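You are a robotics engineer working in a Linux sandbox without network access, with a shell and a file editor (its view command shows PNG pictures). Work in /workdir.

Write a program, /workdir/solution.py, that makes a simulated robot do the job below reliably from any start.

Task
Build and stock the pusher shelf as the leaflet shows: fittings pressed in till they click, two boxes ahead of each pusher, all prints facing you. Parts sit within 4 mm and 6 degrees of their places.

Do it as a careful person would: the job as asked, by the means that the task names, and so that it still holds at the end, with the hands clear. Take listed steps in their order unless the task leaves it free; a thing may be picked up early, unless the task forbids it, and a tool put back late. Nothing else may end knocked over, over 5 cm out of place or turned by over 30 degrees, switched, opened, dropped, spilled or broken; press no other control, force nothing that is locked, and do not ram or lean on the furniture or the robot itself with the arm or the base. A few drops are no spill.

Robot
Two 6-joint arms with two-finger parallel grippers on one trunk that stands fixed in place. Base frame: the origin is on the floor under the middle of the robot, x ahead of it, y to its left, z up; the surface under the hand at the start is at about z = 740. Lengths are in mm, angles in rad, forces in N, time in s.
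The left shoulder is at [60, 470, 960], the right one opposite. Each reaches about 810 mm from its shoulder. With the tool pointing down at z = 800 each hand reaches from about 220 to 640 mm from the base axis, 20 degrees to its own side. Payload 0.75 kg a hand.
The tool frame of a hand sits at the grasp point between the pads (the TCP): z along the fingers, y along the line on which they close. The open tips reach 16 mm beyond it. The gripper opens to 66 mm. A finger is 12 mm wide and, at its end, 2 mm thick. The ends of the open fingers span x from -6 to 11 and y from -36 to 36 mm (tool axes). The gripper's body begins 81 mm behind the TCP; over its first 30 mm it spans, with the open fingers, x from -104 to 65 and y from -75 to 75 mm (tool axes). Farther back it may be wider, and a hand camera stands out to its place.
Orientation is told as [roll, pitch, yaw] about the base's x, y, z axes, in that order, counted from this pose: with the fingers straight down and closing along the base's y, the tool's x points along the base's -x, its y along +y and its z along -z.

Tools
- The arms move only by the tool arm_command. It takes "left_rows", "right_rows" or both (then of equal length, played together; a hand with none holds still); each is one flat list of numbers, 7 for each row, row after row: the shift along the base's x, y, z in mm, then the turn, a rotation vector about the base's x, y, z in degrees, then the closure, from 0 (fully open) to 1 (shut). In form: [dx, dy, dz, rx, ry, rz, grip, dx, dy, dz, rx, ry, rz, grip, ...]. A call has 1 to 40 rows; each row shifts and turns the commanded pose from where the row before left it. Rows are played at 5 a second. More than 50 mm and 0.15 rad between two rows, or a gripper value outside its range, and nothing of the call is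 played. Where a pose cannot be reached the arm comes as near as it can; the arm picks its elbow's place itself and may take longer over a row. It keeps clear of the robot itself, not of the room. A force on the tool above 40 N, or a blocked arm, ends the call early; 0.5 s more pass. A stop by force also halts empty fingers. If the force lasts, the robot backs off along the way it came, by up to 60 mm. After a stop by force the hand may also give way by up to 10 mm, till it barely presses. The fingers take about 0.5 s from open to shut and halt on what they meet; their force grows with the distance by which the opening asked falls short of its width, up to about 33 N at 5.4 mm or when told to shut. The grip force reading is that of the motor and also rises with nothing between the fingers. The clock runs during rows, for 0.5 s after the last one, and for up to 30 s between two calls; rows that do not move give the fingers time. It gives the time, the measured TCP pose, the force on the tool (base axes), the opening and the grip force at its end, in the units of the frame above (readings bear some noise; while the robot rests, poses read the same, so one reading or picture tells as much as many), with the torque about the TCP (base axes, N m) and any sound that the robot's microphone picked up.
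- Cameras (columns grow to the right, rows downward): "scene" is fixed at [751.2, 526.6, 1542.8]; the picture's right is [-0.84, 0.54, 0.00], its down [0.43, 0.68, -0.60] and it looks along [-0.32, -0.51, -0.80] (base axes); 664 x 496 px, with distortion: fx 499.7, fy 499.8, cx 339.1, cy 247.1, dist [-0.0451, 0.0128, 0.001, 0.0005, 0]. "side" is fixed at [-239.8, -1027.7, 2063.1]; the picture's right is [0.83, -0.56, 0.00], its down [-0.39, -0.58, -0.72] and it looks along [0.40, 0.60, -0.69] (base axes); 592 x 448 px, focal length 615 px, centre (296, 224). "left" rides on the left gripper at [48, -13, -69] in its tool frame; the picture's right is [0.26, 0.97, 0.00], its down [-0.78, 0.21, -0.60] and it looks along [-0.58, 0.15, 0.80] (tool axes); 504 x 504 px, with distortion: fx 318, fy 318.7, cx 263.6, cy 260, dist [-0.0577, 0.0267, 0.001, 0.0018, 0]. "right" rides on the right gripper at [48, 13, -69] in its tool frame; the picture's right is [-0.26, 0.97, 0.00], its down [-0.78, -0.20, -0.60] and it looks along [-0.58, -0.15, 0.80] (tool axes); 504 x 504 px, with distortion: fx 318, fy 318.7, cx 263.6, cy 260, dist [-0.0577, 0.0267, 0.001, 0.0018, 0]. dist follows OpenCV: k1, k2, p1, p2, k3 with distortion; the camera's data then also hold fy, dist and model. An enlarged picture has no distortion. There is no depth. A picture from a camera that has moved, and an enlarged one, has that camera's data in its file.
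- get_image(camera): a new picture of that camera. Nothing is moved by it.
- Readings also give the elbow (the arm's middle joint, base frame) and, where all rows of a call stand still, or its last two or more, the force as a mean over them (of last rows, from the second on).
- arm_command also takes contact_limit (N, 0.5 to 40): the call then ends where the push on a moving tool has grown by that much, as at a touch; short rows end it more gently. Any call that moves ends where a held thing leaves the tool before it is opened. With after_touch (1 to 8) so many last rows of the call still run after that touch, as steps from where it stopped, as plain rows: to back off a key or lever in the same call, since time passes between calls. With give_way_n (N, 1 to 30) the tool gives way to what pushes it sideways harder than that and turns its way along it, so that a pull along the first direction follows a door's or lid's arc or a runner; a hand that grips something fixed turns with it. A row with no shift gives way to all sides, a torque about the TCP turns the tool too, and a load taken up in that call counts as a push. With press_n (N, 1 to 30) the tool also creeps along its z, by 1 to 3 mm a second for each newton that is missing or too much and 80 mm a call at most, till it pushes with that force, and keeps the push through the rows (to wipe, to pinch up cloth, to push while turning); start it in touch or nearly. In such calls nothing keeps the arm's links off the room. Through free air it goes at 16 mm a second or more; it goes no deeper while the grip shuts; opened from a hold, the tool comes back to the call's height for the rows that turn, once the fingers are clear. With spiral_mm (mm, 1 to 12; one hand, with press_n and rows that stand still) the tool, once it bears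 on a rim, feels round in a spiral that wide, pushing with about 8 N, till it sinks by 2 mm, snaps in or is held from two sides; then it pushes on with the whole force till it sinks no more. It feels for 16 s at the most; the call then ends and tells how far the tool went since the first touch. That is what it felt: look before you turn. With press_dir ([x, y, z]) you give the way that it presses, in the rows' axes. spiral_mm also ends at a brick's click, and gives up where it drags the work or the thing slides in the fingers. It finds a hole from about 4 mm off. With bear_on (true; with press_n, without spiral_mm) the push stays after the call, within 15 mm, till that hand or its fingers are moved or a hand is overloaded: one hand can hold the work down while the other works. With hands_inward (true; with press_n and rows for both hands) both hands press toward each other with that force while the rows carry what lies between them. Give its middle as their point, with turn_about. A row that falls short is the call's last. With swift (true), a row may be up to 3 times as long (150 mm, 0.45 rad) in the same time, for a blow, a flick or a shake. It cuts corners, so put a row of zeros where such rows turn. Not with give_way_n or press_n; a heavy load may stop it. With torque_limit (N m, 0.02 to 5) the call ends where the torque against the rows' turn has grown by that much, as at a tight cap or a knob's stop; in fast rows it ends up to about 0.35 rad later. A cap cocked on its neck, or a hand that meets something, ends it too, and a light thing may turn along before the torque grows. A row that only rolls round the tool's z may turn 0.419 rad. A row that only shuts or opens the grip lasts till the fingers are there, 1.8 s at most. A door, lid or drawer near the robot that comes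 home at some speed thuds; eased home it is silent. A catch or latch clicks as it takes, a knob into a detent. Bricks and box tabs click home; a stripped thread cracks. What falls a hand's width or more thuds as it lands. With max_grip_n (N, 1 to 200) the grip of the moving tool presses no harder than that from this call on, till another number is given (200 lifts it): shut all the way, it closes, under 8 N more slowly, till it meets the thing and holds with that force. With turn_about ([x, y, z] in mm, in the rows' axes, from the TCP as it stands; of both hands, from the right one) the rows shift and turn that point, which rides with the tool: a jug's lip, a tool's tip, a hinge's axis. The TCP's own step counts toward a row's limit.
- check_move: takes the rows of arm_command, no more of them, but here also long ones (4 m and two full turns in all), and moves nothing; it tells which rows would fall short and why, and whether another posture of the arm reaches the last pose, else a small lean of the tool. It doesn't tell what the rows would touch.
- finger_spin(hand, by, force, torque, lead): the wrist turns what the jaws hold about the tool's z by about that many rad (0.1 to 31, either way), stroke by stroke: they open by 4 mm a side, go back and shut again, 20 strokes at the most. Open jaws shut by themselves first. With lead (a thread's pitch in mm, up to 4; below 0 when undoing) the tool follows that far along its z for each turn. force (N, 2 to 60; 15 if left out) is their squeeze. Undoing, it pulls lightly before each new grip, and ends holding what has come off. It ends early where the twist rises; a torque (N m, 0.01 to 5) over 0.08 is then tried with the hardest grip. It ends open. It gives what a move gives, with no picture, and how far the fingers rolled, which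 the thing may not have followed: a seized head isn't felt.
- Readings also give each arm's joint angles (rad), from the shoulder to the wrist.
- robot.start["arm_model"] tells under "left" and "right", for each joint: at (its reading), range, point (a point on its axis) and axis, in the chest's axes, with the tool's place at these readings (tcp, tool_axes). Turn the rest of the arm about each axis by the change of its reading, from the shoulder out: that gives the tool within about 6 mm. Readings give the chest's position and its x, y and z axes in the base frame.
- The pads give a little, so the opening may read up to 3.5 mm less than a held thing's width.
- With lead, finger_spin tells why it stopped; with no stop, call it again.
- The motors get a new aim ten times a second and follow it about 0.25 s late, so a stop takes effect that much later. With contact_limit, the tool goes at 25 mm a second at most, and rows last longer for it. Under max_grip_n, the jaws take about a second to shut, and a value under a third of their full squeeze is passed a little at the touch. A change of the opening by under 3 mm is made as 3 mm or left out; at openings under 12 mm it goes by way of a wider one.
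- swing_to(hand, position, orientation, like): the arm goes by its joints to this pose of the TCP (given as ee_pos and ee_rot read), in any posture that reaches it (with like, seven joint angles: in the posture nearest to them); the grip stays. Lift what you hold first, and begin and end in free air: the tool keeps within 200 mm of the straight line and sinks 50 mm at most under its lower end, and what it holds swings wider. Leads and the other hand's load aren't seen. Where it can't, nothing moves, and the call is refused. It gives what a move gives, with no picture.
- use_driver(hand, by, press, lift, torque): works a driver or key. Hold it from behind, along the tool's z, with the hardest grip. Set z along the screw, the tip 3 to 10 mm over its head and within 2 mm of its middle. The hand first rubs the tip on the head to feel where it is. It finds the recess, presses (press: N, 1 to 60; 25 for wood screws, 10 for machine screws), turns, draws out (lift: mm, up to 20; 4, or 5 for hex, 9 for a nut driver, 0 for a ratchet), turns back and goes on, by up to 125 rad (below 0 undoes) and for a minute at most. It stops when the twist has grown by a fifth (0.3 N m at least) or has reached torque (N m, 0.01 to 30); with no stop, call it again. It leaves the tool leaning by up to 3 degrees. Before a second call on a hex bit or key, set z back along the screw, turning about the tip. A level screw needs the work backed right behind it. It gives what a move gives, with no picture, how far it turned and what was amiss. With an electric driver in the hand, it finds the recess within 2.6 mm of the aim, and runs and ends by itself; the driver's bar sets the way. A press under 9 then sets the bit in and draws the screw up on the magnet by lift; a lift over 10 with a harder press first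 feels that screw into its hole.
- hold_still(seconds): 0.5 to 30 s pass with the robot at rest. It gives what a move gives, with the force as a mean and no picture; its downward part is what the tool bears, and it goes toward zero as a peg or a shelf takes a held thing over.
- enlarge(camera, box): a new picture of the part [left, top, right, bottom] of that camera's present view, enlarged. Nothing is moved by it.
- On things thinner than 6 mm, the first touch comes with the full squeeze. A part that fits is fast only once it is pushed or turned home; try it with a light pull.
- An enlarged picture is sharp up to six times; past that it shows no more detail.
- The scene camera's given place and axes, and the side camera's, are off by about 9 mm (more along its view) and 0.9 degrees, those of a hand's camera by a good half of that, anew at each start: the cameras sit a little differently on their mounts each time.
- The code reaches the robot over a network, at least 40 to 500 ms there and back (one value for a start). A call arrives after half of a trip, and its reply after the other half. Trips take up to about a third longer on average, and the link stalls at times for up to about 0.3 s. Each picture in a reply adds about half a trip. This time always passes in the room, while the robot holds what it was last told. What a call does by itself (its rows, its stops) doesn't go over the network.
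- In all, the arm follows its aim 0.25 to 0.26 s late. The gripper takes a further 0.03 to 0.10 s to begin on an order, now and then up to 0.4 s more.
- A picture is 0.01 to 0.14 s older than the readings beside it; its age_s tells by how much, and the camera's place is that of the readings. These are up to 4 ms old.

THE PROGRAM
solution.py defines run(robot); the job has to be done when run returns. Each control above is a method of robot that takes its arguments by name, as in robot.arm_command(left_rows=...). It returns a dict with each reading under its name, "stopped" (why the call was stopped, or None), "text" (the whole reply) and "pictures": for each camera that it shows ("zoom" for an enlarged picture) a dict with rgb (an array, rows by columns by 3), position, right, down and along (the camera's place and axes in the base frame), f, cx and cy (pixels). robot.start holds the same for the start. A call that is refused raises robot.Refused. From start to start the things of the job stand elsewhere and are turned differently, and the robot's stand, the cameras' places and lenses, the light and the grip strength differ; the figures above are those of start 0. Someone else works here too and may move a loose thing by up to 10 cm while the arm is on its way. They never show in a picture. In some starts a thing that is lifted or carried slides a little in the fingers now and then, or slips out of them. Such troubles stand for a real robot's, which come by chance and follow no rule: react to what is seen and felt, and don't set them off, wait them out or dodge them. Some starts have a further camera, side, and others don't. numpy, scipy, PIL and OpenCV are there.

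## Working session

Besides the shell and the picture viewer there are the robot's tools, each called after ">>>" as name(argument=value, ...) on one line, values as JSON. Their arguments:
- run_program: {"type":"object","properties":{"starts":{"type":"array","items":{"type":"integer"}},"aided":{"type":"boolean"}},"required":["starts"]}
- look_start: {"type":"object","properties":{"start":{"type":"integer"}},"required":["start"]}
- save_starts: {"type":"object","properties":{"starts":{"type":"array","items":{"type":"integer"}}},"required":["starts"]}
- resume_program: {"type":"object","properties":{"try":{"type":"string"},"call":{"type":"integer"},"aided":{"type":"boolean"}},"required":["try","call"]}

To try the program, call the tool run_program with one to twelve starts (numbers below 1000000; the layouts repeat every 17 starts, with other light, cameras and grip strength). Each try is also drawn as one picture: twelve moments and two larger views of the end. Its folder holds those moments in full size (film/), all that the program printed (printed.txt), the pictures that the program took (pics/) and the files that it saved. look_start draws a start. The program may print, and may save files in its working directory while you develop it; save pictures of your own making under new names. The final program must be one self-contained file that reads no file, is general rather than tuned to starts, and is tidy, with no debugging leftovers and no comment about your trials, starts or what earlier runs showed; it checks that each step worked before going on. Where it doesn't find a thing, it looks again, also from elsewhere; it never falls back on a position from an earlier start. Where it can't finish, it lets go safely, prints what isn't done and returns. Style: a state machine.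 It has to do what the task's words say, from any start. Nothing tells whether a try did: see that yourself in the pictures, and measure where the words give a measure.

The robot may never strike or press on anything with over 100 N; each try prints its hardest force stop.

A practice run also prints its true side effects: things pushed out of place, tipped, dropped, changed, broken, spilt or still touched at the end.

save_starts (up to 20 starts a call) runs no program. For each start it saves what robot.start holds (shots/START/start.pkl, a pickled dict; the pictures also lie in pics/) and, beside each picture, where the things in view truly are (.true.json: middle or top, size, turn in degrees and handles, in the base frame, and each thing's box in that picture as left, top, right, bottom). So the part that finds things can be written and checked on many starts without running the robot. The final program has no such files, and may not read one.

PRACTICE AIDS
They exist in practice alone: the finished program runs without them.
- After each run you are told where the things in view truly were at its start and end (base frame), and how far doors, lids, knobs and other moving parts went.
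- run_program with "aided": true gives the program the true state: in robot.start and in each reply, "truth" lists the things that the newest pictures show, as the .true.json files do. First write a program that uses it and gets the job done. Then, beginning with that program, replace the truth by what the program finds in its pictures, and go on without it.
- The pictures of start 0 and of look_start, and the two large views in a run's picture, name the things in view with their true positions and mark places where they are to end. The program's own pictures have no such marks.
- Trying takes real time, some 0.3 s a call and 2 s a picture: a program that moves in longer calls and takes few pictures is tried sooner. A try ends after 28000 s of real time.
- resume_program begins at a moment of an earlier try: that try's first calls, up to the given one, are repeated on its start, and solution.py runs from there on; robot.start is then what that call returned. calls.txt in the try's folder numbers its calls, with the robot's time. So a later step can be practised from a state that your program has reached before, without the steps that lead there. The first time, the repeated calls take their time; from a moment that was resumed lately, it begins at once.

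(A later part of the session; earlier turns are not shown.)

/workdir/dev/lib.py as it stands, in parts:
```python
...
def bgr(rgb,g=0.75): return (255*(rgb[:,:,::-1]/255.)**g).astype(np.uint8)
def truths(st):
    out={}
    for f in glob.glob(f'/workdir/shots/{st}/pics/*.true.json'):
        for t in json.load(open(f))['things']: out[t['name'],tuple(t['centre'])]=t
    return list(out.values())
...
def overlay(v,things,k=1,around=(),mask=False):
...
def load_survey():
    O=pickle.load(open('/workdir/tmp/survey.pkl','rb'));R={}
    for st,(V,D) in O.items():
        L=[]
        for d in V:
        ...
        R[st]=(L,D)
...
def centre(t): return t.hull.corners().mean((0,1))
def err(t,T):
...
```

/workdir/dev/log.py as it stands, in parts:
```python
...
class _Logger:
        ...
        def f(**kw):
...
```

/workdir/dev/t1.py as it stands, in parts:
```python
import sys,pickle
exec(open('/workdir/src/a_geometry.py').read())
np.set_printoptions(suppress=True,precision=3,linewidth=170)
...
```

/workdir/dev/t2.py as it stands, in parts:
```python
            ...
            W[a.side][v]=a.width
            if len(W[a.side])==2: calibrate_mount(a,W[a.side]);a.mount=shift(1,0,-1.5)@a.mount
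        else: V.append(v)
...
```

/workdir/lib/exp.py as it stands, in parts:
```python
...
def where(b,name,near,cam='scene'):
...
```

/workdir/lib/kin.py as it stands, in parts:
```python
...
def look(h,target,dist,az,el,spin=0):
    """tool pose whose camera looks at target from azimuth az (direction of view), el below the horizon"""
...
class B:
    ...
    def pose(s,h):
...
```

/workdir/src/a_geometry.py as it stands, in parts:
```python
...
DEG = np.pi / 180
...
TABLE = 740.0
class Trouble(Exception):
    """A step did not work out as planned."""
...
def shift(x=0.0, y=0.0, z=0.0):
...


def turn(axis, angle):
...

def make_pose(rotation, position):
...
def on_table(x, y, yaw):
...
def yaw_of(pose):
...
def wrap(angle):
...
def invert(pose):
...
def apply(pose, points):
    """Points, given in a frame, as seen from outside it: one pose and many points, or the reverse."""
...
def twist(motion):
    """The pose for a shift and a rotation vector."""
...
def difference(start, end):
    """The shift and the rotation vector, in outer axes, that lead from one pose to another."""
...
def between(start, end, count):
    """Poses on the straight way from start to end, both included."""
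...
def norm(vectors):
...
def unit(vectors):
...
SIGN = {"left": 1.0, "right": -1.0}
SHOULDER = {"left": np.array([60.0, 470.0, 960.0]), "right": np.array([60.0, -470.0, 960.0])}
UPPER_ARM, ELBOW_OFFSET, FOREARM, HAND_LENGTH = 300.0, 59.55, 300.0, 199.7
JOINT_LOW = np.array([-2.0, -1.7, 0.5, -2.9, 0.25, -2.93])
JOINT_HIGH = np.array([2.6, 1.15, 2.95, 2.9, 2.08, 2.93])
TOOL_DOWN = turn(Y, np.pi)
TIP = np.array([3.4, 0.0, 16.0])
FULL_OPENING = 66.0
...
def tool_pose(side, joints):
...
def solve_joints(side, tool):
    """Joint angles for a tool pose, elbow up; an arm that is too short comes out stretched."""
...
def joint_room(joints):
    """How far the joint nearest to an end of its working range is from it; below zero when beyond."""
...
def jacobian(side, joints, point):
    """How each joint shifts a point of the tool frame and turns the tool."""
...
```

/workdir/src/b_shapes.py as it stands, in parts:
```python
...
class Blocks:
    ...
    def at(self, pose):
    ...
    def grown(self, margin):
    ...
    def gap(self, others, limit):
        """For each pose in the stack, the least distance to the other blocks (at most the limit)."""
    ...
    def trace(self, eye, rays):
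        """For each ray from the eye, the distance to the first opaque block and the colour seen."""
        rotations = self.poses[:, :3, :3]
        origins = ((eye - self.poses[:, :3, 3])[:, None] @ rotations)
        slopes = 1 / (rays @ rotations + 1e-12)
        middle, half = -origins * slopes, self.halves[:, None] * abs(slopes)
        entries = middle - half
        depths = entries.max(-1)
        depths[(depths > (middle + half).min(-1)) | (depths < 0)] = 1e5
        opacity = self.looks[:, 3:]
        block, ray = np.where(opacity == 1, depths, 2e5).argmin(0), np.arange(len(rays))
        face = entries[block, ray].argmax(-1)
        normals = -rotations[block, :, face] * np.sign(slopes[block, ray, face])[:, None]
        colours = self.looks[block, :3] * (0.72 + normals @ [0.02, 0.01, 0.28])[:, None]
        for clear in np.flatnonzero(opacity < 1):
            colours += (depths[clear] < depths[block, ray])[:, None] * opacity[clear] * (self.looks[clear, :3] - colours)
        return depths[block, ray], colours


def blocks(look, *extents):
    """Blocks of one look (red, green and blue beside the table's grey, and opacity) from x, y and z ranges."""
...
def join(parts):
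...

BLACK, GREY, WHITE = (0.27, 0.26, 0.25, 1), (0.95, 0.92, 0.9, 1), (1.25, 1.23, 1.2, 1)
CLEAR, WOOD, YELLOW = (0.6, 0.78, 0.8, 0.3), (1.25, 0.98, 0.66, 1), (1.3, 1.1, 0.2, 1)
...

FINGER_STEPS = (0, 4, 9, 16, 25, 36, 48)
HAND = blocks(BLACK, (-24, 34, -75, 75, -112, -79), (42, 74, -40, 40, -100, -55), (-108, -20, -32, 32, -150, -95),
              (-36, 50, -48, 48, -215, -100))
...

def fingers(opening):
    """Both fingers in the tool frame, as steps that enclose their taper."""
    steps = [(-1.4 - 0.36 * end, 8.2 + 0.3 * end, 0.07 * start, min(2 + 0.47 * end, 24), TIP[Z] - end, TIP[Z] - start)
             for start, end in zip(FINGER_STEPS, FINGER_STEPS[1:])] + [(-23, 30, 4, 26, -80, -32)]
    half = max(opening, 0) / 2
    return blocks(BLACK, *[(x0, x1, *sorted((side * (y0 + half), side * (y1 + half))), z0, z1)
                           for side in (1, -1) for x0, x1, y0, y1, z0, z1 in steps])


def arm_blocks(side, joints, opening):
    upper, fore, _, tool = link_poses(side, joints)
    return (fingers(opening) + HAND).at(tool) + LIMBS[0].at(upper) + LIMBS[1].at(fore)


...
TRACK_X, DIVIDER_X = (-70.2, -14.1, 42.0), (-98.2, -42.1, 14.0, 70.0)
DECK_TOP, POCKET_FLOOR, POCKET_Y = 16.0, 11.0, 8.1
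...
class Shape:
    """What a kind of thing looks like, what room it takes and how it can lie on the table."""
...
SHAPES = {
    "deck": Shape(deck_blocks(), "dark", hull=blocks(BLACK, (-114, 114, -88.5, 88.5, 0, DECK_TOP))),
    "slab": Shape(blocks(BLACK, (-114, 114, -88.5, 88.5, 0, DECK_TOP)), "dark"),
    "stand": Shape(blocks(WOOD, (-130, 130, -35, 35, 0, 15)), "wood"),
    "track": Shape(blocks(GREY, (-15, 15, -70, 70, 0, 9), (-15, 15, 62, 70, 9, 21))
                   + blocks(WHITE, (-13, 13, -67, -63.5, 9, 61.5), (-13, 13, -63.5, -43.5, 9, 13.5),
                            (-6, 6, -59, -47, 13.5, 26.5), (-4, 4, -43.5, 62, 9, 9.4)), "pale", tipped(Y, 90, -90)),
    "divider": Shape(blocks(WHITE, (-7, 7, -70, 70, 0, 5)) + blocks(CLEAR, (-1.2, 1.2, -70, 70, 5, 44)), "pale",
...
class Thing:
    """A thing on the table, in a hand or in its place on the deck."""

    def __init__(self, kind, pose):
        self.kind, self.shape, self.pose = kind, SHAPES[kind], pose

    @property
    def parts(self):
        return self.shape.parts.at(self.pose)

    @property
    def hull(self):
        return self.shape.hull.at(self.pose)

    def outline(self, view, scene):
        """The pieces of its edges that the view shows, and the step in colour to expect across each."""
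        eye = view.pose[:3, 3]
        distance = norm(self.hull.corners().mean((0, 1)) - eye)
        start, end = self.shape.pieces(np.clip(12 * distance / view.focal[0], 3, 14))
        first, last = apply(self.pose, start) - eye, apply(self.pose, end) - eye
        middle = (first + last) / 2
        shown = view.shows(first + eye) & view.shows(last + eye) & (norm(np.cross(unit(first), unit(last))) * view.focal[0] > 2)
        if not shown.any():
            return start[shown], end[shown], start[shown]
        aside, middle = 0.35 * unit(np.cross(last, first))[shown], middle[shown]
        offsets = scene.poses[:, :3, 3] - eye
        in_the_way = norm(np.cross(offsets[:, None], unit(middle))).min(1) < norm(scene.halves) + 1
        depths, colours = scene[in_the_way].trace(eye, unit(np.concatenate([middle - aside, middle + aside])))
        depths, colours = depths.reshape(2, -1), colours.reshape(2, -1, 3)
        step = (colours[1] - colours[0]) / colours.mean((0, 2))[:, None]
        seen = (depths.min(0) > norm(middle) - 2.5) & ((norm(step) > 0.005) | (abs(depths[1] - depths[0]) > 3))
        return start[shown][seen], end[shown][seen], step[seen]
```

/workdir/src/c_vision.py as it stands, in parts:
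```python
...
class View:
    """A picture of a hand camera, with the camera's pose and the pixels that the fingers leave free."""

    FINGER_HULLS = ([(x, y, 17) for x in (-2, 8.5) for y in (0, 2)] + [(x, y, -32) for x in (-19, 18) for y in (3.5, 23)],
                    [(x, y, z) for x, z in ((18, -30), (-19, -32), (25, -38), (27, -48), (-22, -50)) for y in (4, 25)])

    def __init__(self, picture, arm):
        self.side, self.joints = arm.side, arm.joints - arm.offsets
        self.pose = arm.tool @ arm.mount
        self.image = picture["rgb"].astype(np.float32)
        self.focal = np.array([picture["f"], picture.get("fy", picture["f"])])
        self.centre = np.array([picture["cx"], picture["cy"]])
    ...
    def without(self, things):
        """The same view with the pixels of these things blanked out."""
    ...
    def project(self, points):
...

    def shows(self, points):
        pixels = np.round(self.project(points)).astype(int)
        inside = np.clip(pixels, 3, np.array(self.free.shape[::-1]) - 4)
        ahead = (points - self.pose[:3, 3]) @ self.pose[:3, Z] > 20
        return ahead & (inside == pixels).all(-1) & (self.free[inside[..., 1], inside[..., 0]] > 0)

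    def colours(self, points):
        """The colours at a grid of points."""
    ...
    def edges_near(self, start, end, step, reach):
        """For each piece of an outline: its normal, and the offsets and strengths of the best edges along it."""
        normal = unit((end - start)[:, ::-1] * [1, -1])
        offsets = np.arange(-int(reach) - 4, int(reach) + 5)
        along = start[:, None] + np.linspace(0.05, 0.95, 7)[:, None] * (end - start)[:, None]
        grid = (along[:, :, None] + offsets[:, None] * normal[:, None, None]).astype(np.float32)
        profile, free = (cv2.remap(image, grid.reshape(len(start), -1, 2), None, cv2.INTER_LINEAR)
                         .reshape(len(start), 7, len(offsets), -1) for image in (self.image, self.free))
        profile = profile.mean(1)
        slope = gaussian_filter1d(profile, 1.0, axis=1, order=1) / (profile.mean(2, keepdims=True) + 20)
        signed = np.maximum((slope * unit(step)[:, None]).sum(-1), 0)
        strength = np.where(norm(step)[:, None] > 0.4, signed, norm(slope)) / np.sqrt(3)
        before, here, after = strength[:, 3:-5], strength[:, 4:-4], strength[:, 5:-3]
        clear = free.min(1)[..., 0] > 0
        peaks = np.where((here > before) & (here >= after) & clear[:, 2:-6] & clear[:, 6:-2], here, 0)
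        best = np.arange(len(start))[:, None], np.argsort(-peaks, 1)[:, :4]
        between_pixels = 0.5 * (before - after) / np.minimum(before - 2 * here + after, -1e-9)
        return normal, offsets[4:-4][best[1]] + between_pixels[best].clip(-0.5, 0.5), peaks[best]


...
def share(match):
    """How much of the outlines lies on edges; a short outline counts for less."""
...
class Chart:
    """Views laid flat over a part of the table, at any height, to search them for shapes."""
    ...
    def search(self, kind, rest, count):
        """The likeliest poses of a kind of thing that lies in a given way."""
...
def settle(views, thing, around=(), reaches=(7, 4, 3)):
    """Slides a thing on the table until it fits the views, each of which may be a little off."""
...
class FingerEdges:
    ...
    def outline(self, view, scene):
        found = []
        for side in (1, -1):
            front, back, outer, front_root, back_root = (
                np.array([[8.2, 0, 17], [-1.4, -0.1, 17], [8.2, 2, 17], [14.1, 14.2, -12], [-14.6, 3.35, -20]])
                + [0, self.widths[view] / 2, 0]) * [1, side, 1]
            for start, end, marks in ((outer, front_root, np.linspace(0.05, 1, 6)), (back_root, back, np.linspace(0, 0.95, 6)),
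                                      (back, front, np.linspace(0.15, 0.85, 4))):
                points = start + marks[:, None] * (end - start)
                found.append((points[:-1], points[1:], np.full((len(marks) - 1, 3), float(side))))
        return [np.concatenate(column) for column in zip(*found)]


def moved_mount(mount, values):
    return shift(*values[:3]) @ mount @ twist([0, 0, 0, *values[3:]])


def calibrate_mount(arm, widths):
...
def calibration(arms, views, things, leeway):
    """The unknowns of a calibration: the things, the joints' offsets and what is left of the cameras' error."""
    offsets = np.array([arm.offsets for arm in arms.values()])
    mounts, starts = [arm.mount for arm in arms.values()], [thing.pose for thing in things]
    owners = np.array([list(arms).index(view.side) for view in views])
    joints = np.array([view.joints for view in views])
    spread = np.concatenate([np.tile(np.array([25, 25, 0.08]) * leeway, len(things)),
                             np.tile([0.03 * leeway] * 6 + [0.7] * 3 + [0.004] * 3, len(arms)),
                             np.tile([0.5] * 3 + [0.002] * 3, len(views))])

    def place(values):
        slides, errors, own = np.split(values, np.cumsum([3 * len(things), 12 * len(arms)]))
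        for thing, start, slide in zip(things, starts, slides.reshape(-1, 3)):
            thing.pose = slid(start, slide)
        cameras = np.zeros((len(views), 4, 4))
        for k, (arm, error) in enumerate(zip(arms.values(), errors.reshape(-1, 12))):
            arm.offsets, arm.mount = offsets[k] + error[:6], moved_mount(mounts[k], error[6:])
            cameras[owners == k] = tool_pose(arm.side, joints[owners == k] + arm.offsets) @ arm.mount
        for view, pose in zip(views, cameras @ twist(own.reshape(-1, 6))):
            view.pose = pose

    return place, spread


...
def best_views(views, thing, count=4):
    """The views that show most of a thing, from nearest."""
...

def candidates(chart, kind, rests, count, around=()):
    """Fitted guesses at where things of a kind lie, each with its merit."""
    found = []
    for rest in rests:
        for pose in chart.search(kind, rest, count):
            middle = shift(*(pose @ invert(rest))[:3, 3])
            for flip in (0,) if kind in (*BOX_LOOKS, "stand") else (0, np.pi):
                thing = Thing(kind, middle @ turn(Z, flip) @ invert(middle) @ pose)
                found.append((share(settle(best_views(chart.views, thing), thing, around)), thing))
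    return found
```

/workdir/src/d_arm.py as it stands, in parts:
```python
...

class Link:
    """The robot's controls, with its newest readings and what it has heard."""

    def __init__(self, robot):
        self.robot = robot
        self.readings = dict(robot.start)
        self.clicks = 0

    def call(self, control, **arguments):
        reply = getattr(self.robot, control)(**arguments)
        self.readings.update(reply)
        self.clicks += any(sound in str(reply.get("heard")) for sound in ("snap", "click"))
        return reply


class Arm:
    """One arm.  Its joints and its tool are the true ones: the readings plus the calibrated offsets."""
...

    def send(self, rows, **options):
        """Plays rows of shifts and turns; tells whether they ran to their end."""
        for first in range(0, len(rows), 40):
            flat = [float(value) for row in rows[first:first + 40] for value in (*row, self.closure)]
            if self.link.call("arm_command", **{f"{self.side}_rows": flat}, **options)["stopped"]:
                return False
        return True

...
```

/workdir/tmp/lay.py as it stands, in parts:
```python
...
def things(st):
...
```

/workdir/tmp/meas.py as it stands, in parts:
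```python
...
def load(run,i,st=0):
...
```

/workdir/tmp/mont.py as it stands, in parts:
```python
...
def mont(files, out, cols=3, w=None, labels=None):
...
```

```bash
cd /workdir
python3 - <<'EOF'
s=open('src/b_shapes.py').read()
s=s.replace("(0.72 + normals @ [0.02, 0.01, 0.28])","(0.68 + normals @ [0.02, 0.01, 0.32])")
a=s.index('BLACK, GREY');b=s.index('\n\n\n# ---',a)
s=s[:a]+'''BLACK, GREY, WHITE = (0.31, 0.29, 0.27, 1), (1.1, 1.08, 1.08, 1), (1.4, 1.38, 1.36, 1)
CLEAR, CREAM, WOOD, YELLOW = (0.62, 0.74, 0.73, 0.3), (1.27, 1.2, 1.12, 1), (1.32, 1.07, 0.77, 1), (1.5, 1.3, 0.3, 1)
BOX_LOOKS = {"teal": (0.5, 1.03, 1.01, 1), "purple": (0.9, 0.63, 1.11, 1), "orange": (1.5, 0.92, 0.5, 1)}
TABLE_TOP = blocks((0.93, 0.93, 0.93, 1), (0, 2000, -2000, 2000, TABLE - 100, TABLE))'''+s[b:]
s=s.replace('''(-6, 6, -59, -47, 13.5, 26.5), (-4, 4, -43.5, 62, 9, 9.4)), "pale",''','''(-6, 6, -58, -48, 13.5, 26))
                   + blocks(CREAM, (-4, 4, -43.5, 62, 9, 9.4)), "pale",''')
open('src/b_shapes.py','w').write(s)
s=open('src/c_vision.py').read()
s=s.replace("norm(step)[:, None] > 0.4","norm(step)[:, None] > 0.24")
s=s.replace("[[8.2, 0, 17], [-1.4, -0.1, 17], [8.2, 2, 17], [14.1, 14.2, -12], [-14.6, 3.35, -20]]","[[8.2, 0, 16], [-1.4, -0.1, 16], [8.2, 2, 16], [14.1, 14.2, -13], [-14.6, 3.35, -21]]")
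s=s.replace("(x, y, 17) for x","(x, y, 16) for x")
s=s.replace('''def moved_mount(mount, values):
    return shift(*values[:3]) @ mount @ twist([0, 0, 0, *values[3:]])
''','''def moved_mount(mount, values):
    """A camera's mount shifted, and turned about the fingertips."""
    return shift(*TIP) @ twist(values) @ shift(*-TIP) @ mount
''').replace("[0.7] * 3 + [0.004] * 3","[0.2] * 3 + [0.006] * 3")
s=s.replace('''def candidates(''','''def likeness(views, thing):
    """How well the light and dark of a thing agree with the views, from -1 to 1."""
    sums = np.zeros(3)
    for view in views:
        corners = view.project(thing.hull.corners().reshape(-1, 3))
        cell = max(1.0, 1.5 * view.focal[0] / norm(thing.pose[:3, 3] - view.pose[:3, 3]))
        low = np.maximum(corners.min(0) - 8 * cell, 0)
        high = np.maximum(np.minimum(corners.max(0) + 8 * cell, view.free.shape[::-1]), low + 2 * cell)
        pixels = np.dstack(np.meshgrid(*(np.arange(a, b, cell) for a, b in zip(low, high))))
        _, drawn = (thing.parts + TABLE_TOP).trace(view.pose[:3, 3], view.rays(pixels.reshape(-1, 2)))
        seen, free = (cv2.remap(image, pixels.astype(np.float32), None, cv2.INTER_LINEAR) for image in (view.image, view.free))
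        inside = np.zeros_like(free)
        cv2.fillConvexPoly(inside, cv2.convexHull(((corners - low) / cell).astype(np.int32)), 1)
        inside = (cv2.dilate(inside, np.ones((7, 7))) & cv2.erode(free, np.ones((5, 5)))) > 0
        drawn, seen = (np.tanh(8 * (cv2.GaussianBlur(image, (0, 0), 0.8) - cv2.GaussianBlur(image, (0, 0), 3)))[inside]
                       for image in (np.log(drawn.reshape(seen.shape)), np.log(seen + 20)))
        sums += [(drawn * seen).sum(), (drawn * drawn).sum(), (seen * seen).sum()]
    return sums[0] / np.sqrt((sums[1] + 5) * (sums[2] + 5))


def candidates(''')
s=s.replace('''    def shows(self, points):''','''    def rays(self, pixels):
        """The directions in which pixels look."""
        points = np.column_stack([(pixels - self.centre) / self.focal, np.ones(len(pixels))])
        points[:, :2] += (pixels - self.pixels(points)) / self.focal
        return unit(points @ self.pose[:3, :3].T)

    def shows(self, points):''')
open('src/c_vision.py','w').write(s)
EOF
sed -i 's/;a.mount=shift(1,0,-1.5)@a.mount//' dev/t2.py; python3 dev/t2.py | cut -c1-75
cat > dev/t3.py <<'EOF'
exec(open('/workdir/dev/lib.py').read())
S=load_survey();R=[]
for st in eval(sys.argv[1]):
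    V,K=S[st];K=[Thing(*k) for k in K];T=list(map(true_thing,truths(st)));t0=time.time();G=K[0].pose@invert([t for t in T if t.kind=='deck'][0].pose)
    for t in T: t.pose=G@t.pose
    chart=Chart([v.without(K) for v in V],(190,-520),(850,580));F=[]
    for kind,n,cnt in (('track',1,10),('divider',2,10)):
        for s,t in candidates(chart,kind,SHAPES[kind].rests[:n],cnt):
            e=err(t,T);F.append((s,likeness(best_views(chart.views,t),t),t,norm(e[0])<9 and e[1]<6,norm(e[0])))
    o=[];C=[]
    for s,l,t,ok,e in sorted(F,key=lambda f:-f[0]*f[1]):
        dup=[c for c in C if t.hull.gap(c.hull,5)<-3]
        if not dup: C.append(t)
        if not(dup and ok) and len(o)<15 and (not dup or sum('(' in x for x in o)<5): o.append(('(%s)' if dup else '%s')%('%s%d/%d%s'%(t.kind[0],100*s,100*l,'*' if ok else '')))
    print(st,'%.0f'%(time.time()-t0),*o)
EOF
python3 dev/t3.py "range(9)"
```

```text
0 deck [ 1.68 -0.68] 8.5 1.1 8 0.78 mean [ 2.48 -0.54] sd [1.17 1.12] [ 0.1
1 deck [ 4.92 -0.55] 8.7 1.1 8 0.76 mean [ 4.79 -0.68] sd [0.82 1.21] [-1.3
2 deck [-4.82  0.69] 8.9 1.2 8 0.77 mean [-3.16  1.03] sd [0.74 1.26] [-0.8
3 deck [10.61 -8.38] 9.2 1.1 8 0.72 mean [10.32 -4.32] sd [2.92 1.57] [ 0.6
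4 deck [4.29 4.06] 9.0 1.1 8 0.77 mean [6.23 1.55] sd [0.68 1.35] [-1.18 -0
5 deck [8.01 5.05] 8.9 1.2 8 0.7 mean [7.12 3.74] sd [1.43 2.15] [-0.07 -0.
6 deck [ 0.39 10.23] 8.9 1.1 8 0.8 mean [1.33 8.13] sd [5.32 2.34] [-0.93 -
7 deck [3.28 2.71] 9.0 1.1 8 0.73 mean [ 5.03 -1.94] sd [0.72 1.65] [-1.18 
8 deck [0.3  3.33] 9.1 1.2 8 0.77 mean [1.11 2.58] sd [0.79 1.03] [ 0.19 -0
0 11 d67/88* d69/79 d66/76* t64/63* t61/65* d64/58* (d59/61) (d59/61) t54/54* (t48/42) (t43/44) d39/45 (d40/43) d28/38 t14/30
1 11 d63/82* d63/78* d58/84 d60/78* t63/64* t65/61* t64/35* (t46/41) (t48/37) d33/52 (d29/48) d32/39 (d32/39) (d33/38) t35/33
2 11 d74/86* d71/84* d74/79* d76/76* t64/73* (d55/77) t62/68* (d61/69) (d61/69) (d58/66) (d58/66) t58/57* d29/43 d24/47
3 10 d70/77* d62/74* d63/69* d54/70* t56/62* (d48/70) t59/50* (d53/47) (t45/47) d37/53 (t46/33) t43/34* d42/35 (d42/35) d25/49
4 10 d74/83* d71/85* d71/79* (d59/82) (d61/79) t57/67* t56/61* t66/47* (t44/46) (t43/45) (t42/44) t37/35 d29/41 d29/36 d70/13*
5 10 d64/82* d61/86* d57/83* (d53/82) d64/65* t62/62* (d49/70) t61/50* t58/47* (d55/49) (t42/43) t38/35 (d23/53) d24/51 t23/6
6 11 d78/85* d74/84* d74/82* d71/83* (d70/83) (d60/75) t66/62* t65/60* t62/55* (d50/50) (t46/46) (t46/43) d29/46 d29/43 d30/36
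7 11 d64/88* d65/84* d57/84* d59/67* (d52/75) (d53/67) t57/53* t53/45* t60/40* d31/58 d43/40 (d43/40) (d43/40) (d43/40) t39/33
8 11 d71/86* d69/84* d68/85* d65/89* (d55/86) t66/66* t66/57* t62/59* (t46/43) (t49/40) (t43/42) (t44/38) d26/58 t37/35 d25/7
```

```bash
cd /workdir
cat >> dev/lib.py <<'EOF'
def crop(v,t,around=(),k=3,size=300,plain=False):
    im=overlay(v,[] if plain else [t],k,around);p=v.project(t.hull.corners().reshape(-1,3));c=(p.min(0)+p.max(0))/2*k;r=(p.max(0)-p.min(0)).max()/2*k+16
    return cv2.resize(cv2.getRectSubPix(im,(int(2*r),int(2*r)),tuple(map(float,c))),(size,size),interpolation=cv2.INTER_AREA)
def align(K,T):
    """moves the true things into the frame of the found ones"""
    A=[];B=[]
    for k in K:
        c=[u for u in T if u.kind==k.kind]
        if c:
            u=min(c,key=lambda u:norm(centre(u)-centre(k)))
            if norm(centre(u)-centre(k))<25: A.append(centre(u)[:2]);B.append(centre(k)[:2])
    A,B=np.array(A),np.array(B);a,b=A-A.mean(0),B-B.mean(0);th=np.arctan2((a[:,0]*b[:,1]-a[:,1]*b[:,0]).sum(),(a*b).sum())
    G=shift(*B.mean(0))@turn(Z,th)@shift(*-A.mean(0))
    for t in T: t.pose=G@t.pose
    return G
EOF
cat > dev/t3.py <<'EOF'
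exec(open('/workdir/dev/lib.py').read())
S=load_survey();ims=[];lab=[]
for st in eval(sys.argv[1]):
    V,K=S[st];K=[Thing(*k) for k in K];T=list(map(true_thing,truths(st)));t0=time.time();align(K,T)
    chart=Chart([v.without(K) for v in V],(190,-520),(850,580));F=[]
    for kind,n,cnt in (('track',1,10),('divider',2,10)):
        for s,t in candidates(chart,kind,SHAPES[kind].rests[:n],cnt):
            e=err(t,T);F.append((s,likeness(best_views(chart.views,t),t),t,norm(e[0])<9 and e[1]<6,norm(e[0])))
    o=[];C=[]
    for s,l,t,ok,e in sorted(F,key=lambda f:-f[0]*f[1]):
        dup=[c for c in C if t.hull.gap(c.hull,5)<-3]
        if not dup:
            C.append(t)
            if len(C)<10: o.append('%s%d/%d%s'%(t.kind[0],100*s,100*l,'*%d'%e if ok else ''))
            if (s*l>.25)!=ok and len(ims)<12:
                ims+=[crop(v,t,size=250) for v in best_views(chart.views,t)[:3]];lab+=['%d %d/%d %s'%(st,100*s,100*l,ok)]*3
    print(st,'%.0f'%(time.time()-t0),*o)
if ims: mont(ims,'/workdir/tmp/a.png',6,labels=lab)
EOF
python3 dev/t3.py "(0,1,3,4)"
```

```text
0 12 d67/88*0 d69/79 d66/76*1 t64/63*1 t61/65*1 d64/58*1 t54/54*0 d39/45 d28/38
1 12 d63/82*1 d63/78*1 d58/84 d60/78*2 t63/64*0 t65/61*1 t64/35*1 d33/52 d32/39
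3 11 d70/77*1 d62/74*1 d63/69*1 d54/70*3 t56/62*0 t59/50*2 d37/53 t43/34*2 d42/35
4 11 d74/83*1 d71/85*0 d71/79*1 t57/67*2 t56/61*1 t66/47*1 t37/35 d29/41 d29/36
```

View /workdir/tmp/a.png

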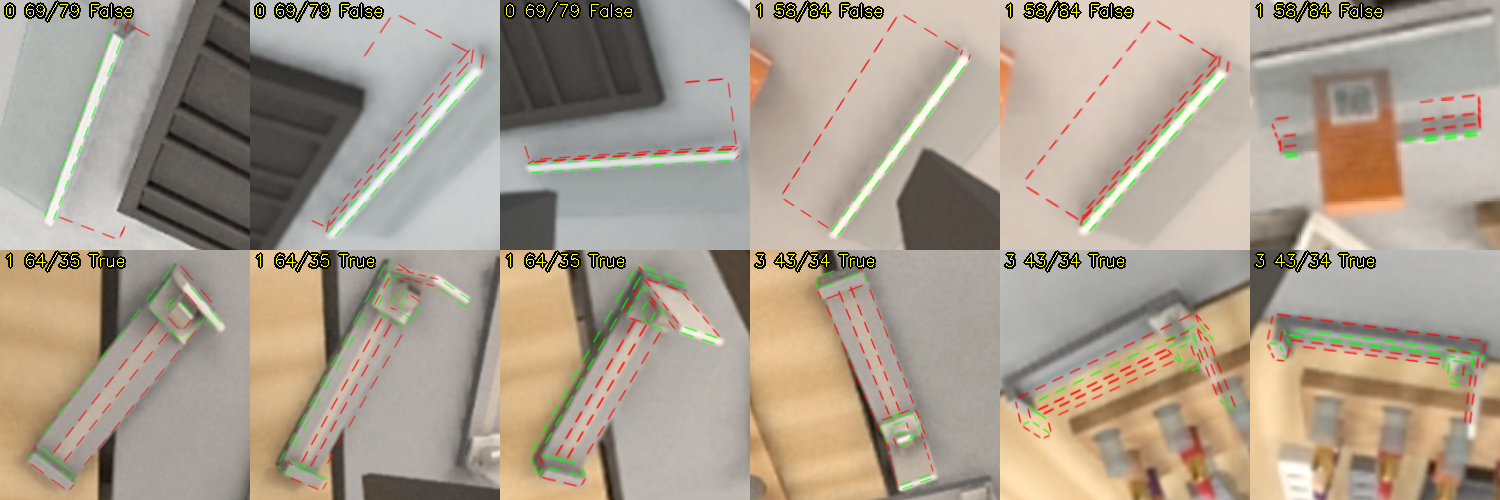

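```bash
cd /workdir
cat > dev/t4.py <<'EOF'
exec(open('/workdir/dev/lib.py').read())
S=load_survey();ims=[]
for st in (0,5):
    V,K=S[st];K=[Thing(*k) for k in K];T=list(map(true_thing,truths(st)));align(K,T);scene=join([t.parts for t in T])+TABLE_TOP
    for t in [t for t in T if t.kind in BOX_LOOKS]:
        for flip in (0,np.pi):
            P=t.pose@turn(Z,flip);x,z=np.meshgrid(np.arange(-24,24,.5),np.arange(82,0,-.5));G=apply(P,np.dstack([x,0*x-14,z]))
            def merit(v):
                g=G[::12,::12].reshape(-1,3);r=g-v.pose[:3,3]
                return (v.shows(g)&(scene.trace(v.pose[:3,3],unit(r))[0]>norm(r)-2)).mean()**2*(unit(r[0])@P[:3,1])/norm(r[0])
            ims.append(bgr(max(V,key=merit).colours(G)))
mont(ims,'/workdir/tmp/a.png',12,labels=['']*24)
V,K=S[0];K=[Thing(*k) for k in K];st=K[1]
if np.sin(yaw_of(st.pose))>0: st.pose=st.pose@turn(Z,np.pi)
C=[Thing('fence',st.pose@shift(-30,20,4)),Thing('strip',st.pose@shift(-30,-20,6)),Thing('flag',st.pose@shift(112,0,4))]
o=[]
for v in (V[5],V[6],V[11],V[13]):
    im=overlay(v,[st]+C,3);p=v.project(st.hull.corners().reshape(-1,3));c=(p.min(0)+p.max(0))/2*3;o.append(cv2.getRectSubPix(im,(900,480),tuple(map(float,c))))
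mont(o,'/workdir/tmp/b.png',2)
EOF
python3 dev/t4.py
```

```text
(no output)
```

View /workdir/tmp/a.png

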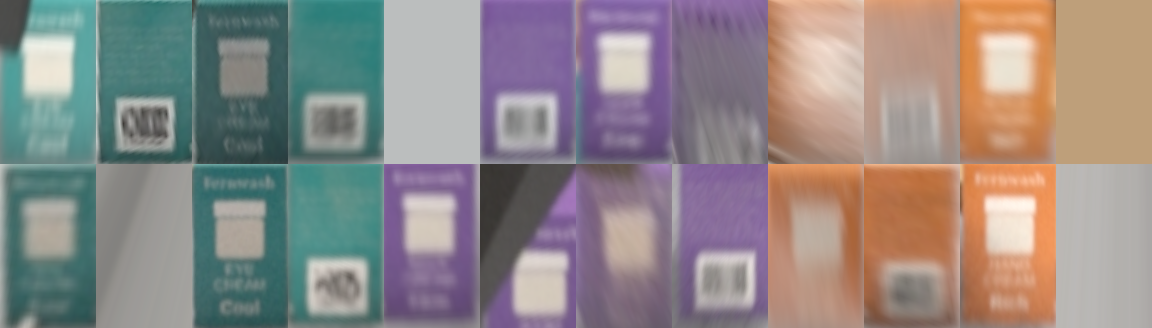

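View /workdir/tmp/b.png

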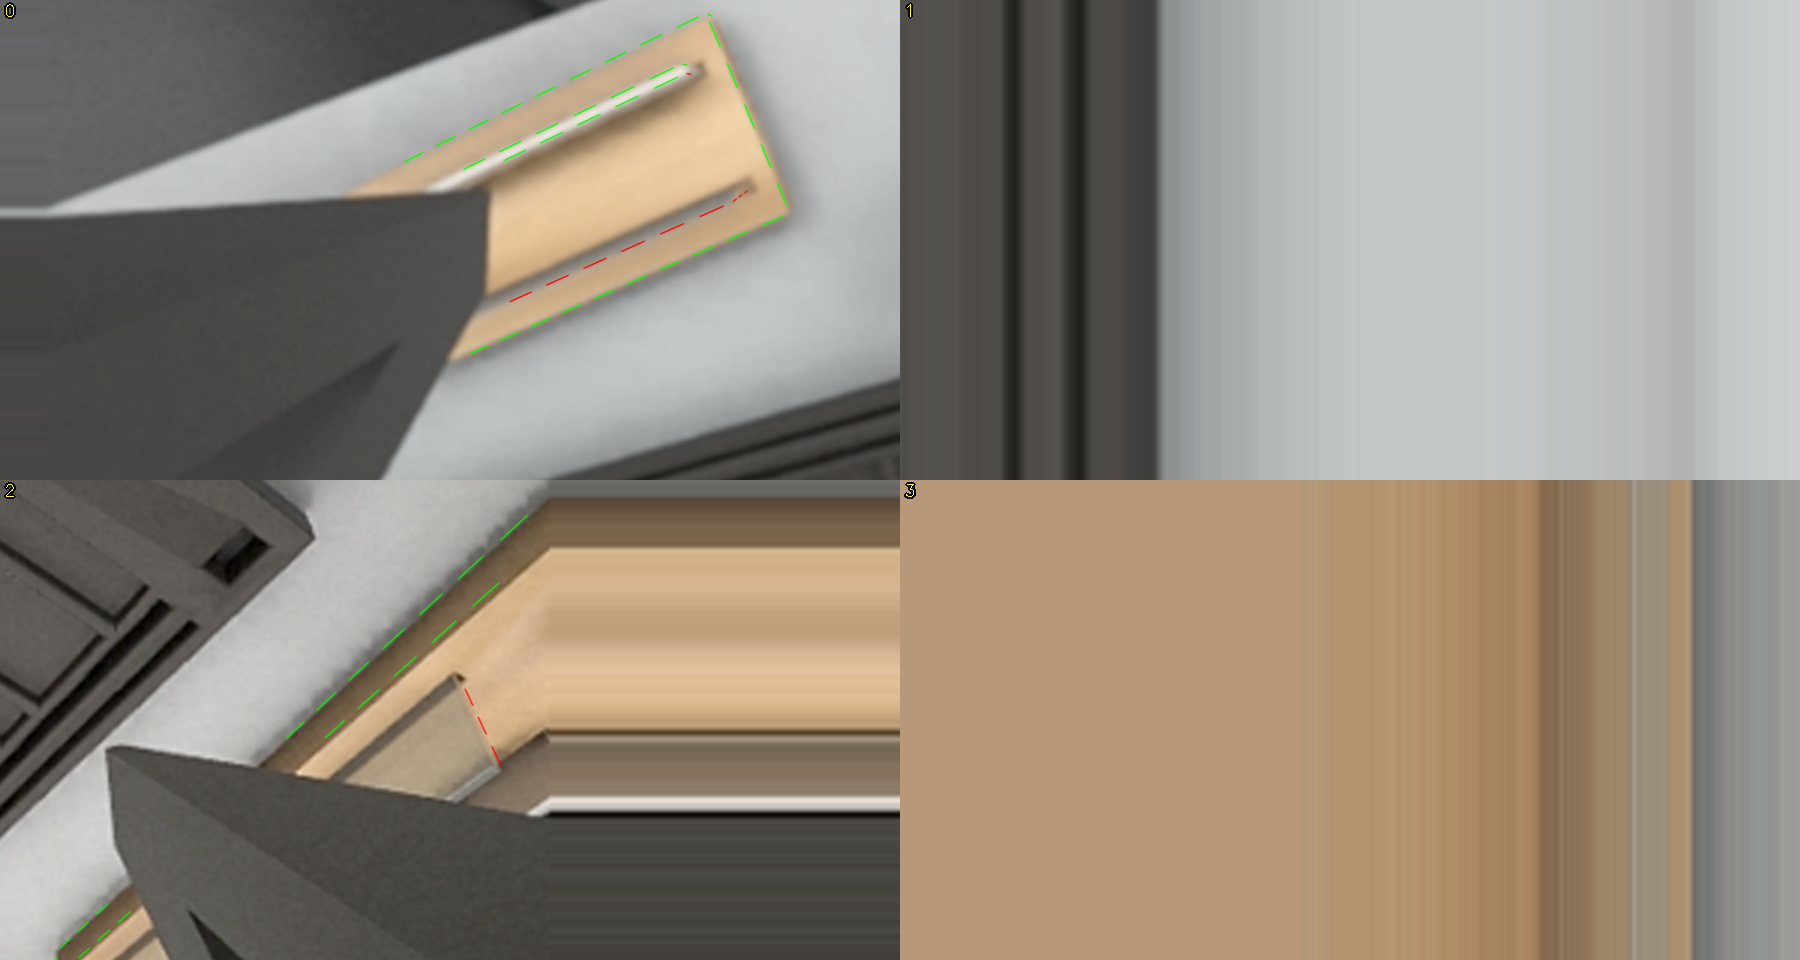

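```bash
cd /workdir
cat > dev/t4.py <<'EOF'
exec(open('/workdir/dev/lib.py').read())
S=load_survey();ims=[]
V,K=S[5]
# corners picked in the 380 px montage of start 5 (views 2 and 6)
obs={2:[(656,None)],}
k=504/380
P={'tl':[(2,(1033-760,352)),(6,(556-380,738-380))],'bl':[(2,(1036-760,170)),(6,(641-380,641-380)),(1,(529-380,184))],'br':[(9,(720-380*0,0))]}
for n,o in list(P.items())[:2]:
    A=np.zeros((3,3));b=np.zeros(3)
    for i,p in o:
        r=V[i].rays(np.array([p])*k)[0];M=np.eye(3)-np.outer(r,r);A+=M;b+=M@V[i].pose[:3,3]
    print(n,np.linalg.solve(A,b))
for lean in (30,35,40,45):
  for W,H in((420,297),(400,300)):
    SHAPES['leaflet']=Shape(blocks(WHITE,(-W/2,W/2,0,1,0,H)).at(turn(X,-lean*DEG)),'pale');o=[]
    for st in (0,2,5,7):
        V,K=S[st];K=[Thing(*k) for k in K];d=K[0].pose[:2,3]
        chart=Chart([v.without(K) for v in V],(d[0]+60,d[1]-200),(d[0]+330,d[1]+200));best=(0,)
        for p in [on_table(x,d[1]+y,a*DEG) for x in np.arange(100,280,30)+d[0] for y in (-80,0,80) for a in (-90,)][:0]+chart.search('leaflet',np.eye(4),4):
            t=Thing('leaflet',on_table(*p[:2,3],-np.pi/2+wrap(2*(yaw_of(p)+np.pi/2))/2));s=share(settle(best_views(chart.views,t,5),t,reaches=(20,12,7,4,3)))
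            if s>best[0]: best=(round(s,2),(t.pose[:2,3]).round(),round(yaw_of(t.pose)/DEG))
        o.append(best)
    print(lean,W,H,*o)
EOF
python3 dev/t4.py
```

```text
tl [ 924.01  288.11 1005.01]
bl [760.16 291.19 747.01]
30 420 297 (np.float64(0.72), array([ 717., -106.]), -97) (np.float64(0.18), array([ 878., -110.]), -2) (np.float64(0.71), array([761.,  81.]), -92) (np.float64(0.3), array([621.,  58.]), -87)
30 400 300 (np.float64(0.23), array([653., -11.]), -95) (np.float64(0.19), array([ 737., -102.]), -2) (np.float64(0.59), array([762.,  68.]), -92) (np.float64(0.24), array([616.,  52.]), -87)
35 420 297 (np.float64(0.24), array([642.,  -9.]), -20) (np.float64(0.36), array([697., -45.]), -92) (np.float64(0.62), array([762.,  85.]), -92) (np.float64(0.28), array([619.,  58.]), -87)
35 400 300 (np.float64(0.24), array([628.,  -7.]), -20) (np.float64(0.19), array([769., -90.]), 0) (np.float64(0.54), array([762.,  77.]), -92) (np.float64(0.53), array([665.,  75.]), -87)
40 420 297 (np.float64(0.59), array([ 717., -111.]), -97) (np.float64(0.6), array([725., -52.]), -91) (np.float64(0.62), array([762.,  87.]), -92) (np.float64(0.53), array([666.,  73.]), -87)
40 400 300 (np.float64(0.54), array([ 718., -105.]), -97) (np.float64(0.5), array([ 725., -101.]), -91) (np.float64(0.59), array([762.,  81.]), -92) (np.float64(0.55), array([665.,  82.]), -87)
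45 420 297 (np.float64(0.58), array([ 717., -114.]), -97) (np.float64(0.57), array([725., -52.]), -91) (np.float64(0.58), array([761.,  73.]), -92) (np.float64(0.54), array([665.,  73.]), -87)
45 400 300 (np.float64(0.53), array([ 717., -105.]), -97) (np.float64(0.62), array([726., -58.]), -91) (np.float64(0.56), array([762.,  82.]), -92) (np.float64(0.58), array([665.,  83.]), -87)
```

```bash
cd /workdir
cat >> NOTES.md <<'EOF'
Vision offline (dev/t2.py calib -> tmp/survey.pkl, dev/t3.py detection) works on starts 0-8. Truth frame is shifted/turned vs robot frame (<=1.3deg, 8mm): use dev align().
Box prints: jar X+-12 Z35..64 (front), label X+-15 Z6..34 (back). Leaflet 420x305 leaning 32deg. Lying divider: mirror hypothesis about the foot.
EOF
python3 - <<'EOF'
s=open('src/b_shapes.py').read()
a=s.index('FINGER_STEPS');b=s.index('HAND =')
s=s[:a]+'''FINGER = join([blocks(BLACK, (-1.4 - 0.36 * end, 8.2 + 0.28 * end, y, y + 2, -end / np.cos(slant), -start / np.cos(slant)))
               .at(shift(y=-y, z=TIP[Z]) @ turn(X, slant))
               for start, end in ((0, 10), (10, 26), (26, 48)) for y, slant in ((0, 4 * DEG), (-2, 25 * DEG))])
FINGER += blocks(BLACK, (-23, 30, 4, 25, -80, -32))
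'''+s[b:]
a=s.index('def fingers');b=s.index('def arm_blocks')
s=s[:a]+'''def fingers(opening):
    """Both fingers in the tool frame."""
    finger = FINGER.at(shift(y=max(opening, 0) / 2))
    return finger + finger.at(np.diag([1.0, -1.0, 1.0, 1.0]))


'''+s[b:]
s=s.replace('''    "stand":''','''    "leaflet": Shape(blocks(WHITE, (-210, 210, 0, 2, 0, 305)).at(turn(X, -32 * DEG)), "pale"),
    "stand":''')
s+='''

# -------------------------------------------------------------------------------------------------- grips

Grip = namedtuple("Grip", "pose width opening merit")
DOWN = (0, 0, -1)


def pinches(across, width, tips, toward=DOWN, play=16, merit=0.0, flush=False):
    """Grips that close along an axis of a thing, with the fingertips at these places, at several leans.

    In a flush grip it is the lower corner of the tips that keeps its depth as the tool leans.
    """
    poses, merits = [], []
    for (*tip, worth), lean, flip in itertools.product(tips, np.arange(-45, 46, 7.5) * DEG, (1, -1)):
        closing = flip * np.eye(3)[across]
        place = np.array(tip) - flush * 4.8 * abs(np.sin(lean)) * np.array(toward)
        poses.append(make_pose(np.column_stack([np.cross(closing, toward), closing, toward]), place)
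                     @ turn(Y, lean) @ shift(*-TIP))
        merits.append(merit + worth - flush * 4 * abs(lean))
    return Grip(np.array(poses), width, min(width + play, FULL_OPENING), np.array(merits))


def from_both_faces(across, width, face, depth, tips, **options):
    """Flush grips for a thing that lies on either of two opposite faces."""
    return [pinches(across, width, [np.array(tip) + side * depth * np.eye(4)[face] for tip in tips],
                    tuple(side * np.eye(3)[face]), flush=True, **options) for side in (1, -1)]


def along_x(z, *places):
    return [(x, 0, z, -abs(x) / 14) for x in places]


def along_y(z, *places):
    return [(0, y, z, -abs(y) / 14) for y in places]


GRIPS = {
    "deck": [pinches(X, 41, [(x, y, 11.8, -np.hypot(x, y) / 12) for x in TRACK_X for y in (-40, -20, 0, 25, 50)],
                     play=11, flush=True)],
    "track": [pinches(X, 30, along_y(3, -15, 0, 15, 30), flush=True), pinches(Y, 3.5, [(0, -65.2, 47, 0)], merit=-1),
              *from_both_faces(Y, 3.5, X, 0, [(0, -65.2, 40, -3)])],
    "divider": [pinches(X, 2.4, along_y(30, -50, -25, -12, 0, 12, 25, 50)),
                *from_both_faces(Z, 44, X, 7.5, along_y(22, -50, -35, 0, 35, 50))],
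    "fence": [pinches(Y, 4, along_x(41, -75, -50, -25, 0, 25, 50, 75)),
              *from_both_faces(Z, 55, Y, 2.5, along_x(27.5, -65, -40, 0, 40, 65))],
    "strip": [pinches(Y, 3, along_x(27, -75, -50, -25, 0, 25, 50, 75), play=13),
              *from_both_faces(Z, 36, Y, 2, along_x(18, -65, -40, 0, 40, 65))],
    "flag": [pinches(Y, 10, [(0, 0, 15, 0)], flush=True), pinches(Y, 2, [(0, 0, 70, 0)], merit=-4),
             *from_both_faces(X, 14, Y, 3, [(0, 0, 8, 0)])],
    **dict.fromkeys(BOX_LOOKS, [pinches(Y, 28, [(0, 0, 65, 0)], flush=True), pinches(X, 48, [(0, 0, 60, 0)], merit=-2),
                                *from_both_faces(X, 48, Y, 2, [(0, 0, z, -2) for z in (18, 41, 64)]),
                                *from_both_faces(Y, 28, X, -4, [(0, 0, z, -2) for z in (18, 41, 64)])]),
}


# -------------------------------------------------------------------------------------------- the leaflet

Step = namedtuple("Step", "stage name kind seat")
LANES = ("left", "middle", "right")
STEPS = [
    *(Step(1, f"{lane} track", "track", shift(x, POCKET_Y, POCKET_FLOOR)) for lane, x in zip(LANES, TRACK_X)),
    *(Step(2, f"divider {n}", "divider", shift(x, POCKET_Y, POCKET_FLOOR)) for n, x in enumerate(DIVIDER_X, 1)),
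    Step(3, "fence", "fence", shift(-14, -69.2, 5)),
    *(Step(4 + 2 * lane + row, f"{('first', 'second')[row]} {hue} box", hue, shift(TRACK_X[lane], -53.2, 20.2))
      for lane, hue in enumerate(BOX_LOOKS) for row in (0, 1)),
    Step(10, "price strip", "strip", shift(-14, -80.7, 5.5)),
    Step(11, "flag", "flag", shift(98, -74.5, 6.5)),
]
IN_STAND = {"fence": shift(-30, 20, 4), "strip": shift(-30, -20, 6), "flag": shift(112, 0, 4)}
REVERSIBLE, CLICKING = ("divider", "fence"), ("track", "divider", "fence")


def way_in(step):
    """The part's poses on the deck, from where it waits to where it is let go."""
    if step.kind in BOX_LOOKS:
        second = step.name.startswith("second")
        return np.array([shift(step.seat[X, 3], y, z) for y, z in
                         ((-92 if second else -84, 66), (-50, 66), (-50, 39 if second else 21))])
    rise = {"track": 24, "strip": 60, "flag": 30}.get(step.kind, 52)
    lean = turn(X, 13 * DEG * (step.kind == "strip"))
    return np.array([shift(z=z) @ step.seat @ lean for z in (rise, DECK_TOP + 3 - step.seat[Z, 3], 0)])
'''
open('src/b_shapes.py','w').write(s)

s=open('src/c_vision.py').read()
a=s.index('def candidates')
s=s[:a]+'''def candidates(chart, kind, rests, count):
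    """Fitted guesses at where things of a kind lie, each with its merit."""
    found = []
    for pose in (pose for rest in rests for pose in chart.search(kind, rest, count)):
        pivot = shift(*apply(pose, SHAPES[kind].parts.poses[0, :3, 3]))
        for flip in (0,) if kind in (*BOX_LOOKS, "stand") else (0, np.pi):
            thing = Thing(kind, pivot @ turn(Z, flip) @ invert(pivot) @ pose)
            views = best_views(chart.views, thing)
            found.append((share(settle(views, thing)) * (0.5 + likeness(views, thing)), thing))
    return found


def read_prints(views, box, around):
    """Turns the pose of a box so that the jar is upright on its front; tells how sure that is."""
    x, z = np.meshgrid(np.arange(-21, 22, 2.0), np.arange(3, 80, 2.0))
    prints = {-1: (abs(x) < 12) & (z > 35) & (z < 64), 1: (abs(x) < 15) & (z > 6) & (z < 34)}
    scene = join([thing.parts for thing in (box, *around)])
    poses = [box.pose @ shift(z=41) @ flip @ shift(z=-41) for flip in (np.eye(4), *(turn(k, np.pi) for k in (X, Y, Z)))]
    scores = np.zeros(4)
    for view, (k, pose), face in itertools.product(views, enumerate(poses), prints):
        points = apply(pose, np.dstack([x, np.full_like(x, 14.0 * face), z]))
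        rays = (points - view.pose[:3, 3]).reshape(-1, 3)
        facing = -face * unit(rays.mean(0)) @ pose[:3, Y]
        if facing > 0.15:
            seen = view.shows(points).ravel() & ((scene + view.others).trace(view.pose[:3, 3], unit(rays))[0] > norm(rays) - 2)
            if seen.mean() > 0.6:
                whiteness = view.colours(points).min(-1).ravel()[seen]
                agreement = np.nan_to_num(np.corrcoef(whiteness, prints[face].ravel()[seen])[0, 1])
                scores[k] += agreement * seen.mean() ** 2 * min(1.0, 700 * facing / norm(rays.mean(0)))
    box.pose = poses[scores.argmax()]
    return scores.max() - np.sort(scores)[-2]
'''
open('src/c_vision.py','w').write(s)

s=open('src/d_arm.py').read()
a=s.index('    def send(')
s=s[:a]+'''    @property
    def holding(self):
        """Whether the fingers still have the width of their load between them."""
        return self.load is not None and max(0.6, self.load.grip.width - 4) < self.width < self.load.grip.width + 3

    def blocks(self, joints=None):
        """The arm with its load, now or at other joint angles."""
        joints = self.joints if joints is None else joints
        body = arm_blocks(self.side, joints, self.width)
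        return body + self.load.thing.shape.hull.at(tool_pose(self.side, joints) @ self.load.pose) if self.load else body

    def send(self, rows, **options):
        """Plays rows of shifts and turns; a stop or a lost load is trouble."""
        for first in range(0, len(rows), 40):
            flat = [float(value) for row in rows[first:first + 40] for value in (*row, self.closure)]
            stopped = self.link.call("arm_command", **{f"{self.side}_rows": flat}, **options)["stopped"]
            if self.load:
                self.load.thing.pose = self.tool @ self.load.pose
                if not self.holding:
                    raise Trouble(f"the {self.load.thing.kind} has left the {self.side} hand")
            if stopped:
                raise Trouble(f"the {self.side} arm was stopped: {stopped}")

    def rows(self, path, stride):
        """Rows that lead through the joint angles of a path, none longer than the stride."""
        rows = []
        for start, end in zip(path, path[1:]):
            for count in itertools.count(1):
                poses = tool_pose(self.side, np.linspace(start, end, count + 1) - self.offsets)
                steps = difference(poses[:-1], poses[1:])
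                if norm(steps[:, :3]).max() <= stride and norm(steps[:, 3:]).max() <= min(0.14, stride / 200):
                    break
            rows += list(steps / [1, 1, 1, DEG, DEG, DEG])
        return rows

    def follow(self, path, stride=45.0):
        """Moves through joint angles, leading each joint by the play that it has to take up."""
        start = self.joints
        change = path[-1] - start
        wanted = np.sign(change) * self.PLAY * 0.8 - self.lead
        extra = np.where((abs(change) > 0.0008) & (wanted * change > 0), wanted, 0)
        self.send(self.rows([start, *(np.array(path) + extra)], stride))
        moved = self.joints - start
        self.lead = np.where(abs(moved) > 0.003, np.sign(moved) * self.PLAY,
                             np.clip(self.lead + change + extra - moved, -self.PLAY, self.PLAY))

    def go_straight(self, goal, stride=20.0, tolerance=4.0):
        """Moves the tool in a straight line, and once more if it has come to rest too far off."""
        for _ in range(2):
            gap = difference(self.tool, goal)
            path = solve_joints(self.side, between(self.tool, goal, int(norm(gap * LEVER) / stride) + 1))
            if joint_room(path[1:]).min() < -0.15:
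                raise Trouble(f"the {self.side} arm cannot reach that far")
            self.follow(path[1:], stride * 1.2)
            if norm(difference(self.tool, goal)[:3]) < tolerance:
                break

    def home_in(self, goal, point=TIP, tolerance=0.7, tries=7):
        """Brings a point of the tool frame, and the yaw, to their goal; gives what is left.

        Small errors are taken up by the wrist and the shoulder alone, as the other joints stick.
        """
        for attempt in itertools.count():
            error = difference(self.tool @ shift(*point), goal @ shift(*point))[[0, 1, 2, 5]] * [1, 1, 1, 70]
            if abs(error).max() < tolerance or attempt == tries:
                return error[:3]
            short = 0.35 * error[Z] * (error[Z] < -2.5)
            if norm(error[:2]) > 3:
                change = solve_joints(self.side, shift(z=-short) @ goal) - self.joints
            else:
                slopes = jacobian(self.side, self.joints, point)[[0, 1, 2, 5]] * [[1], [1], [1], [70]]
                used, wanted = ([1, 3, 4, 5], [0, 1, 2, 3]) if not -0.3 < error[Z] < tolerance else ([3, 4, 5], [0, 1, 3])
                change = np.zeros(6)
                change[used] = np.linalg.solve(slopes[wanted][:, used], (error - [0, 0, short, 0])[wanted])
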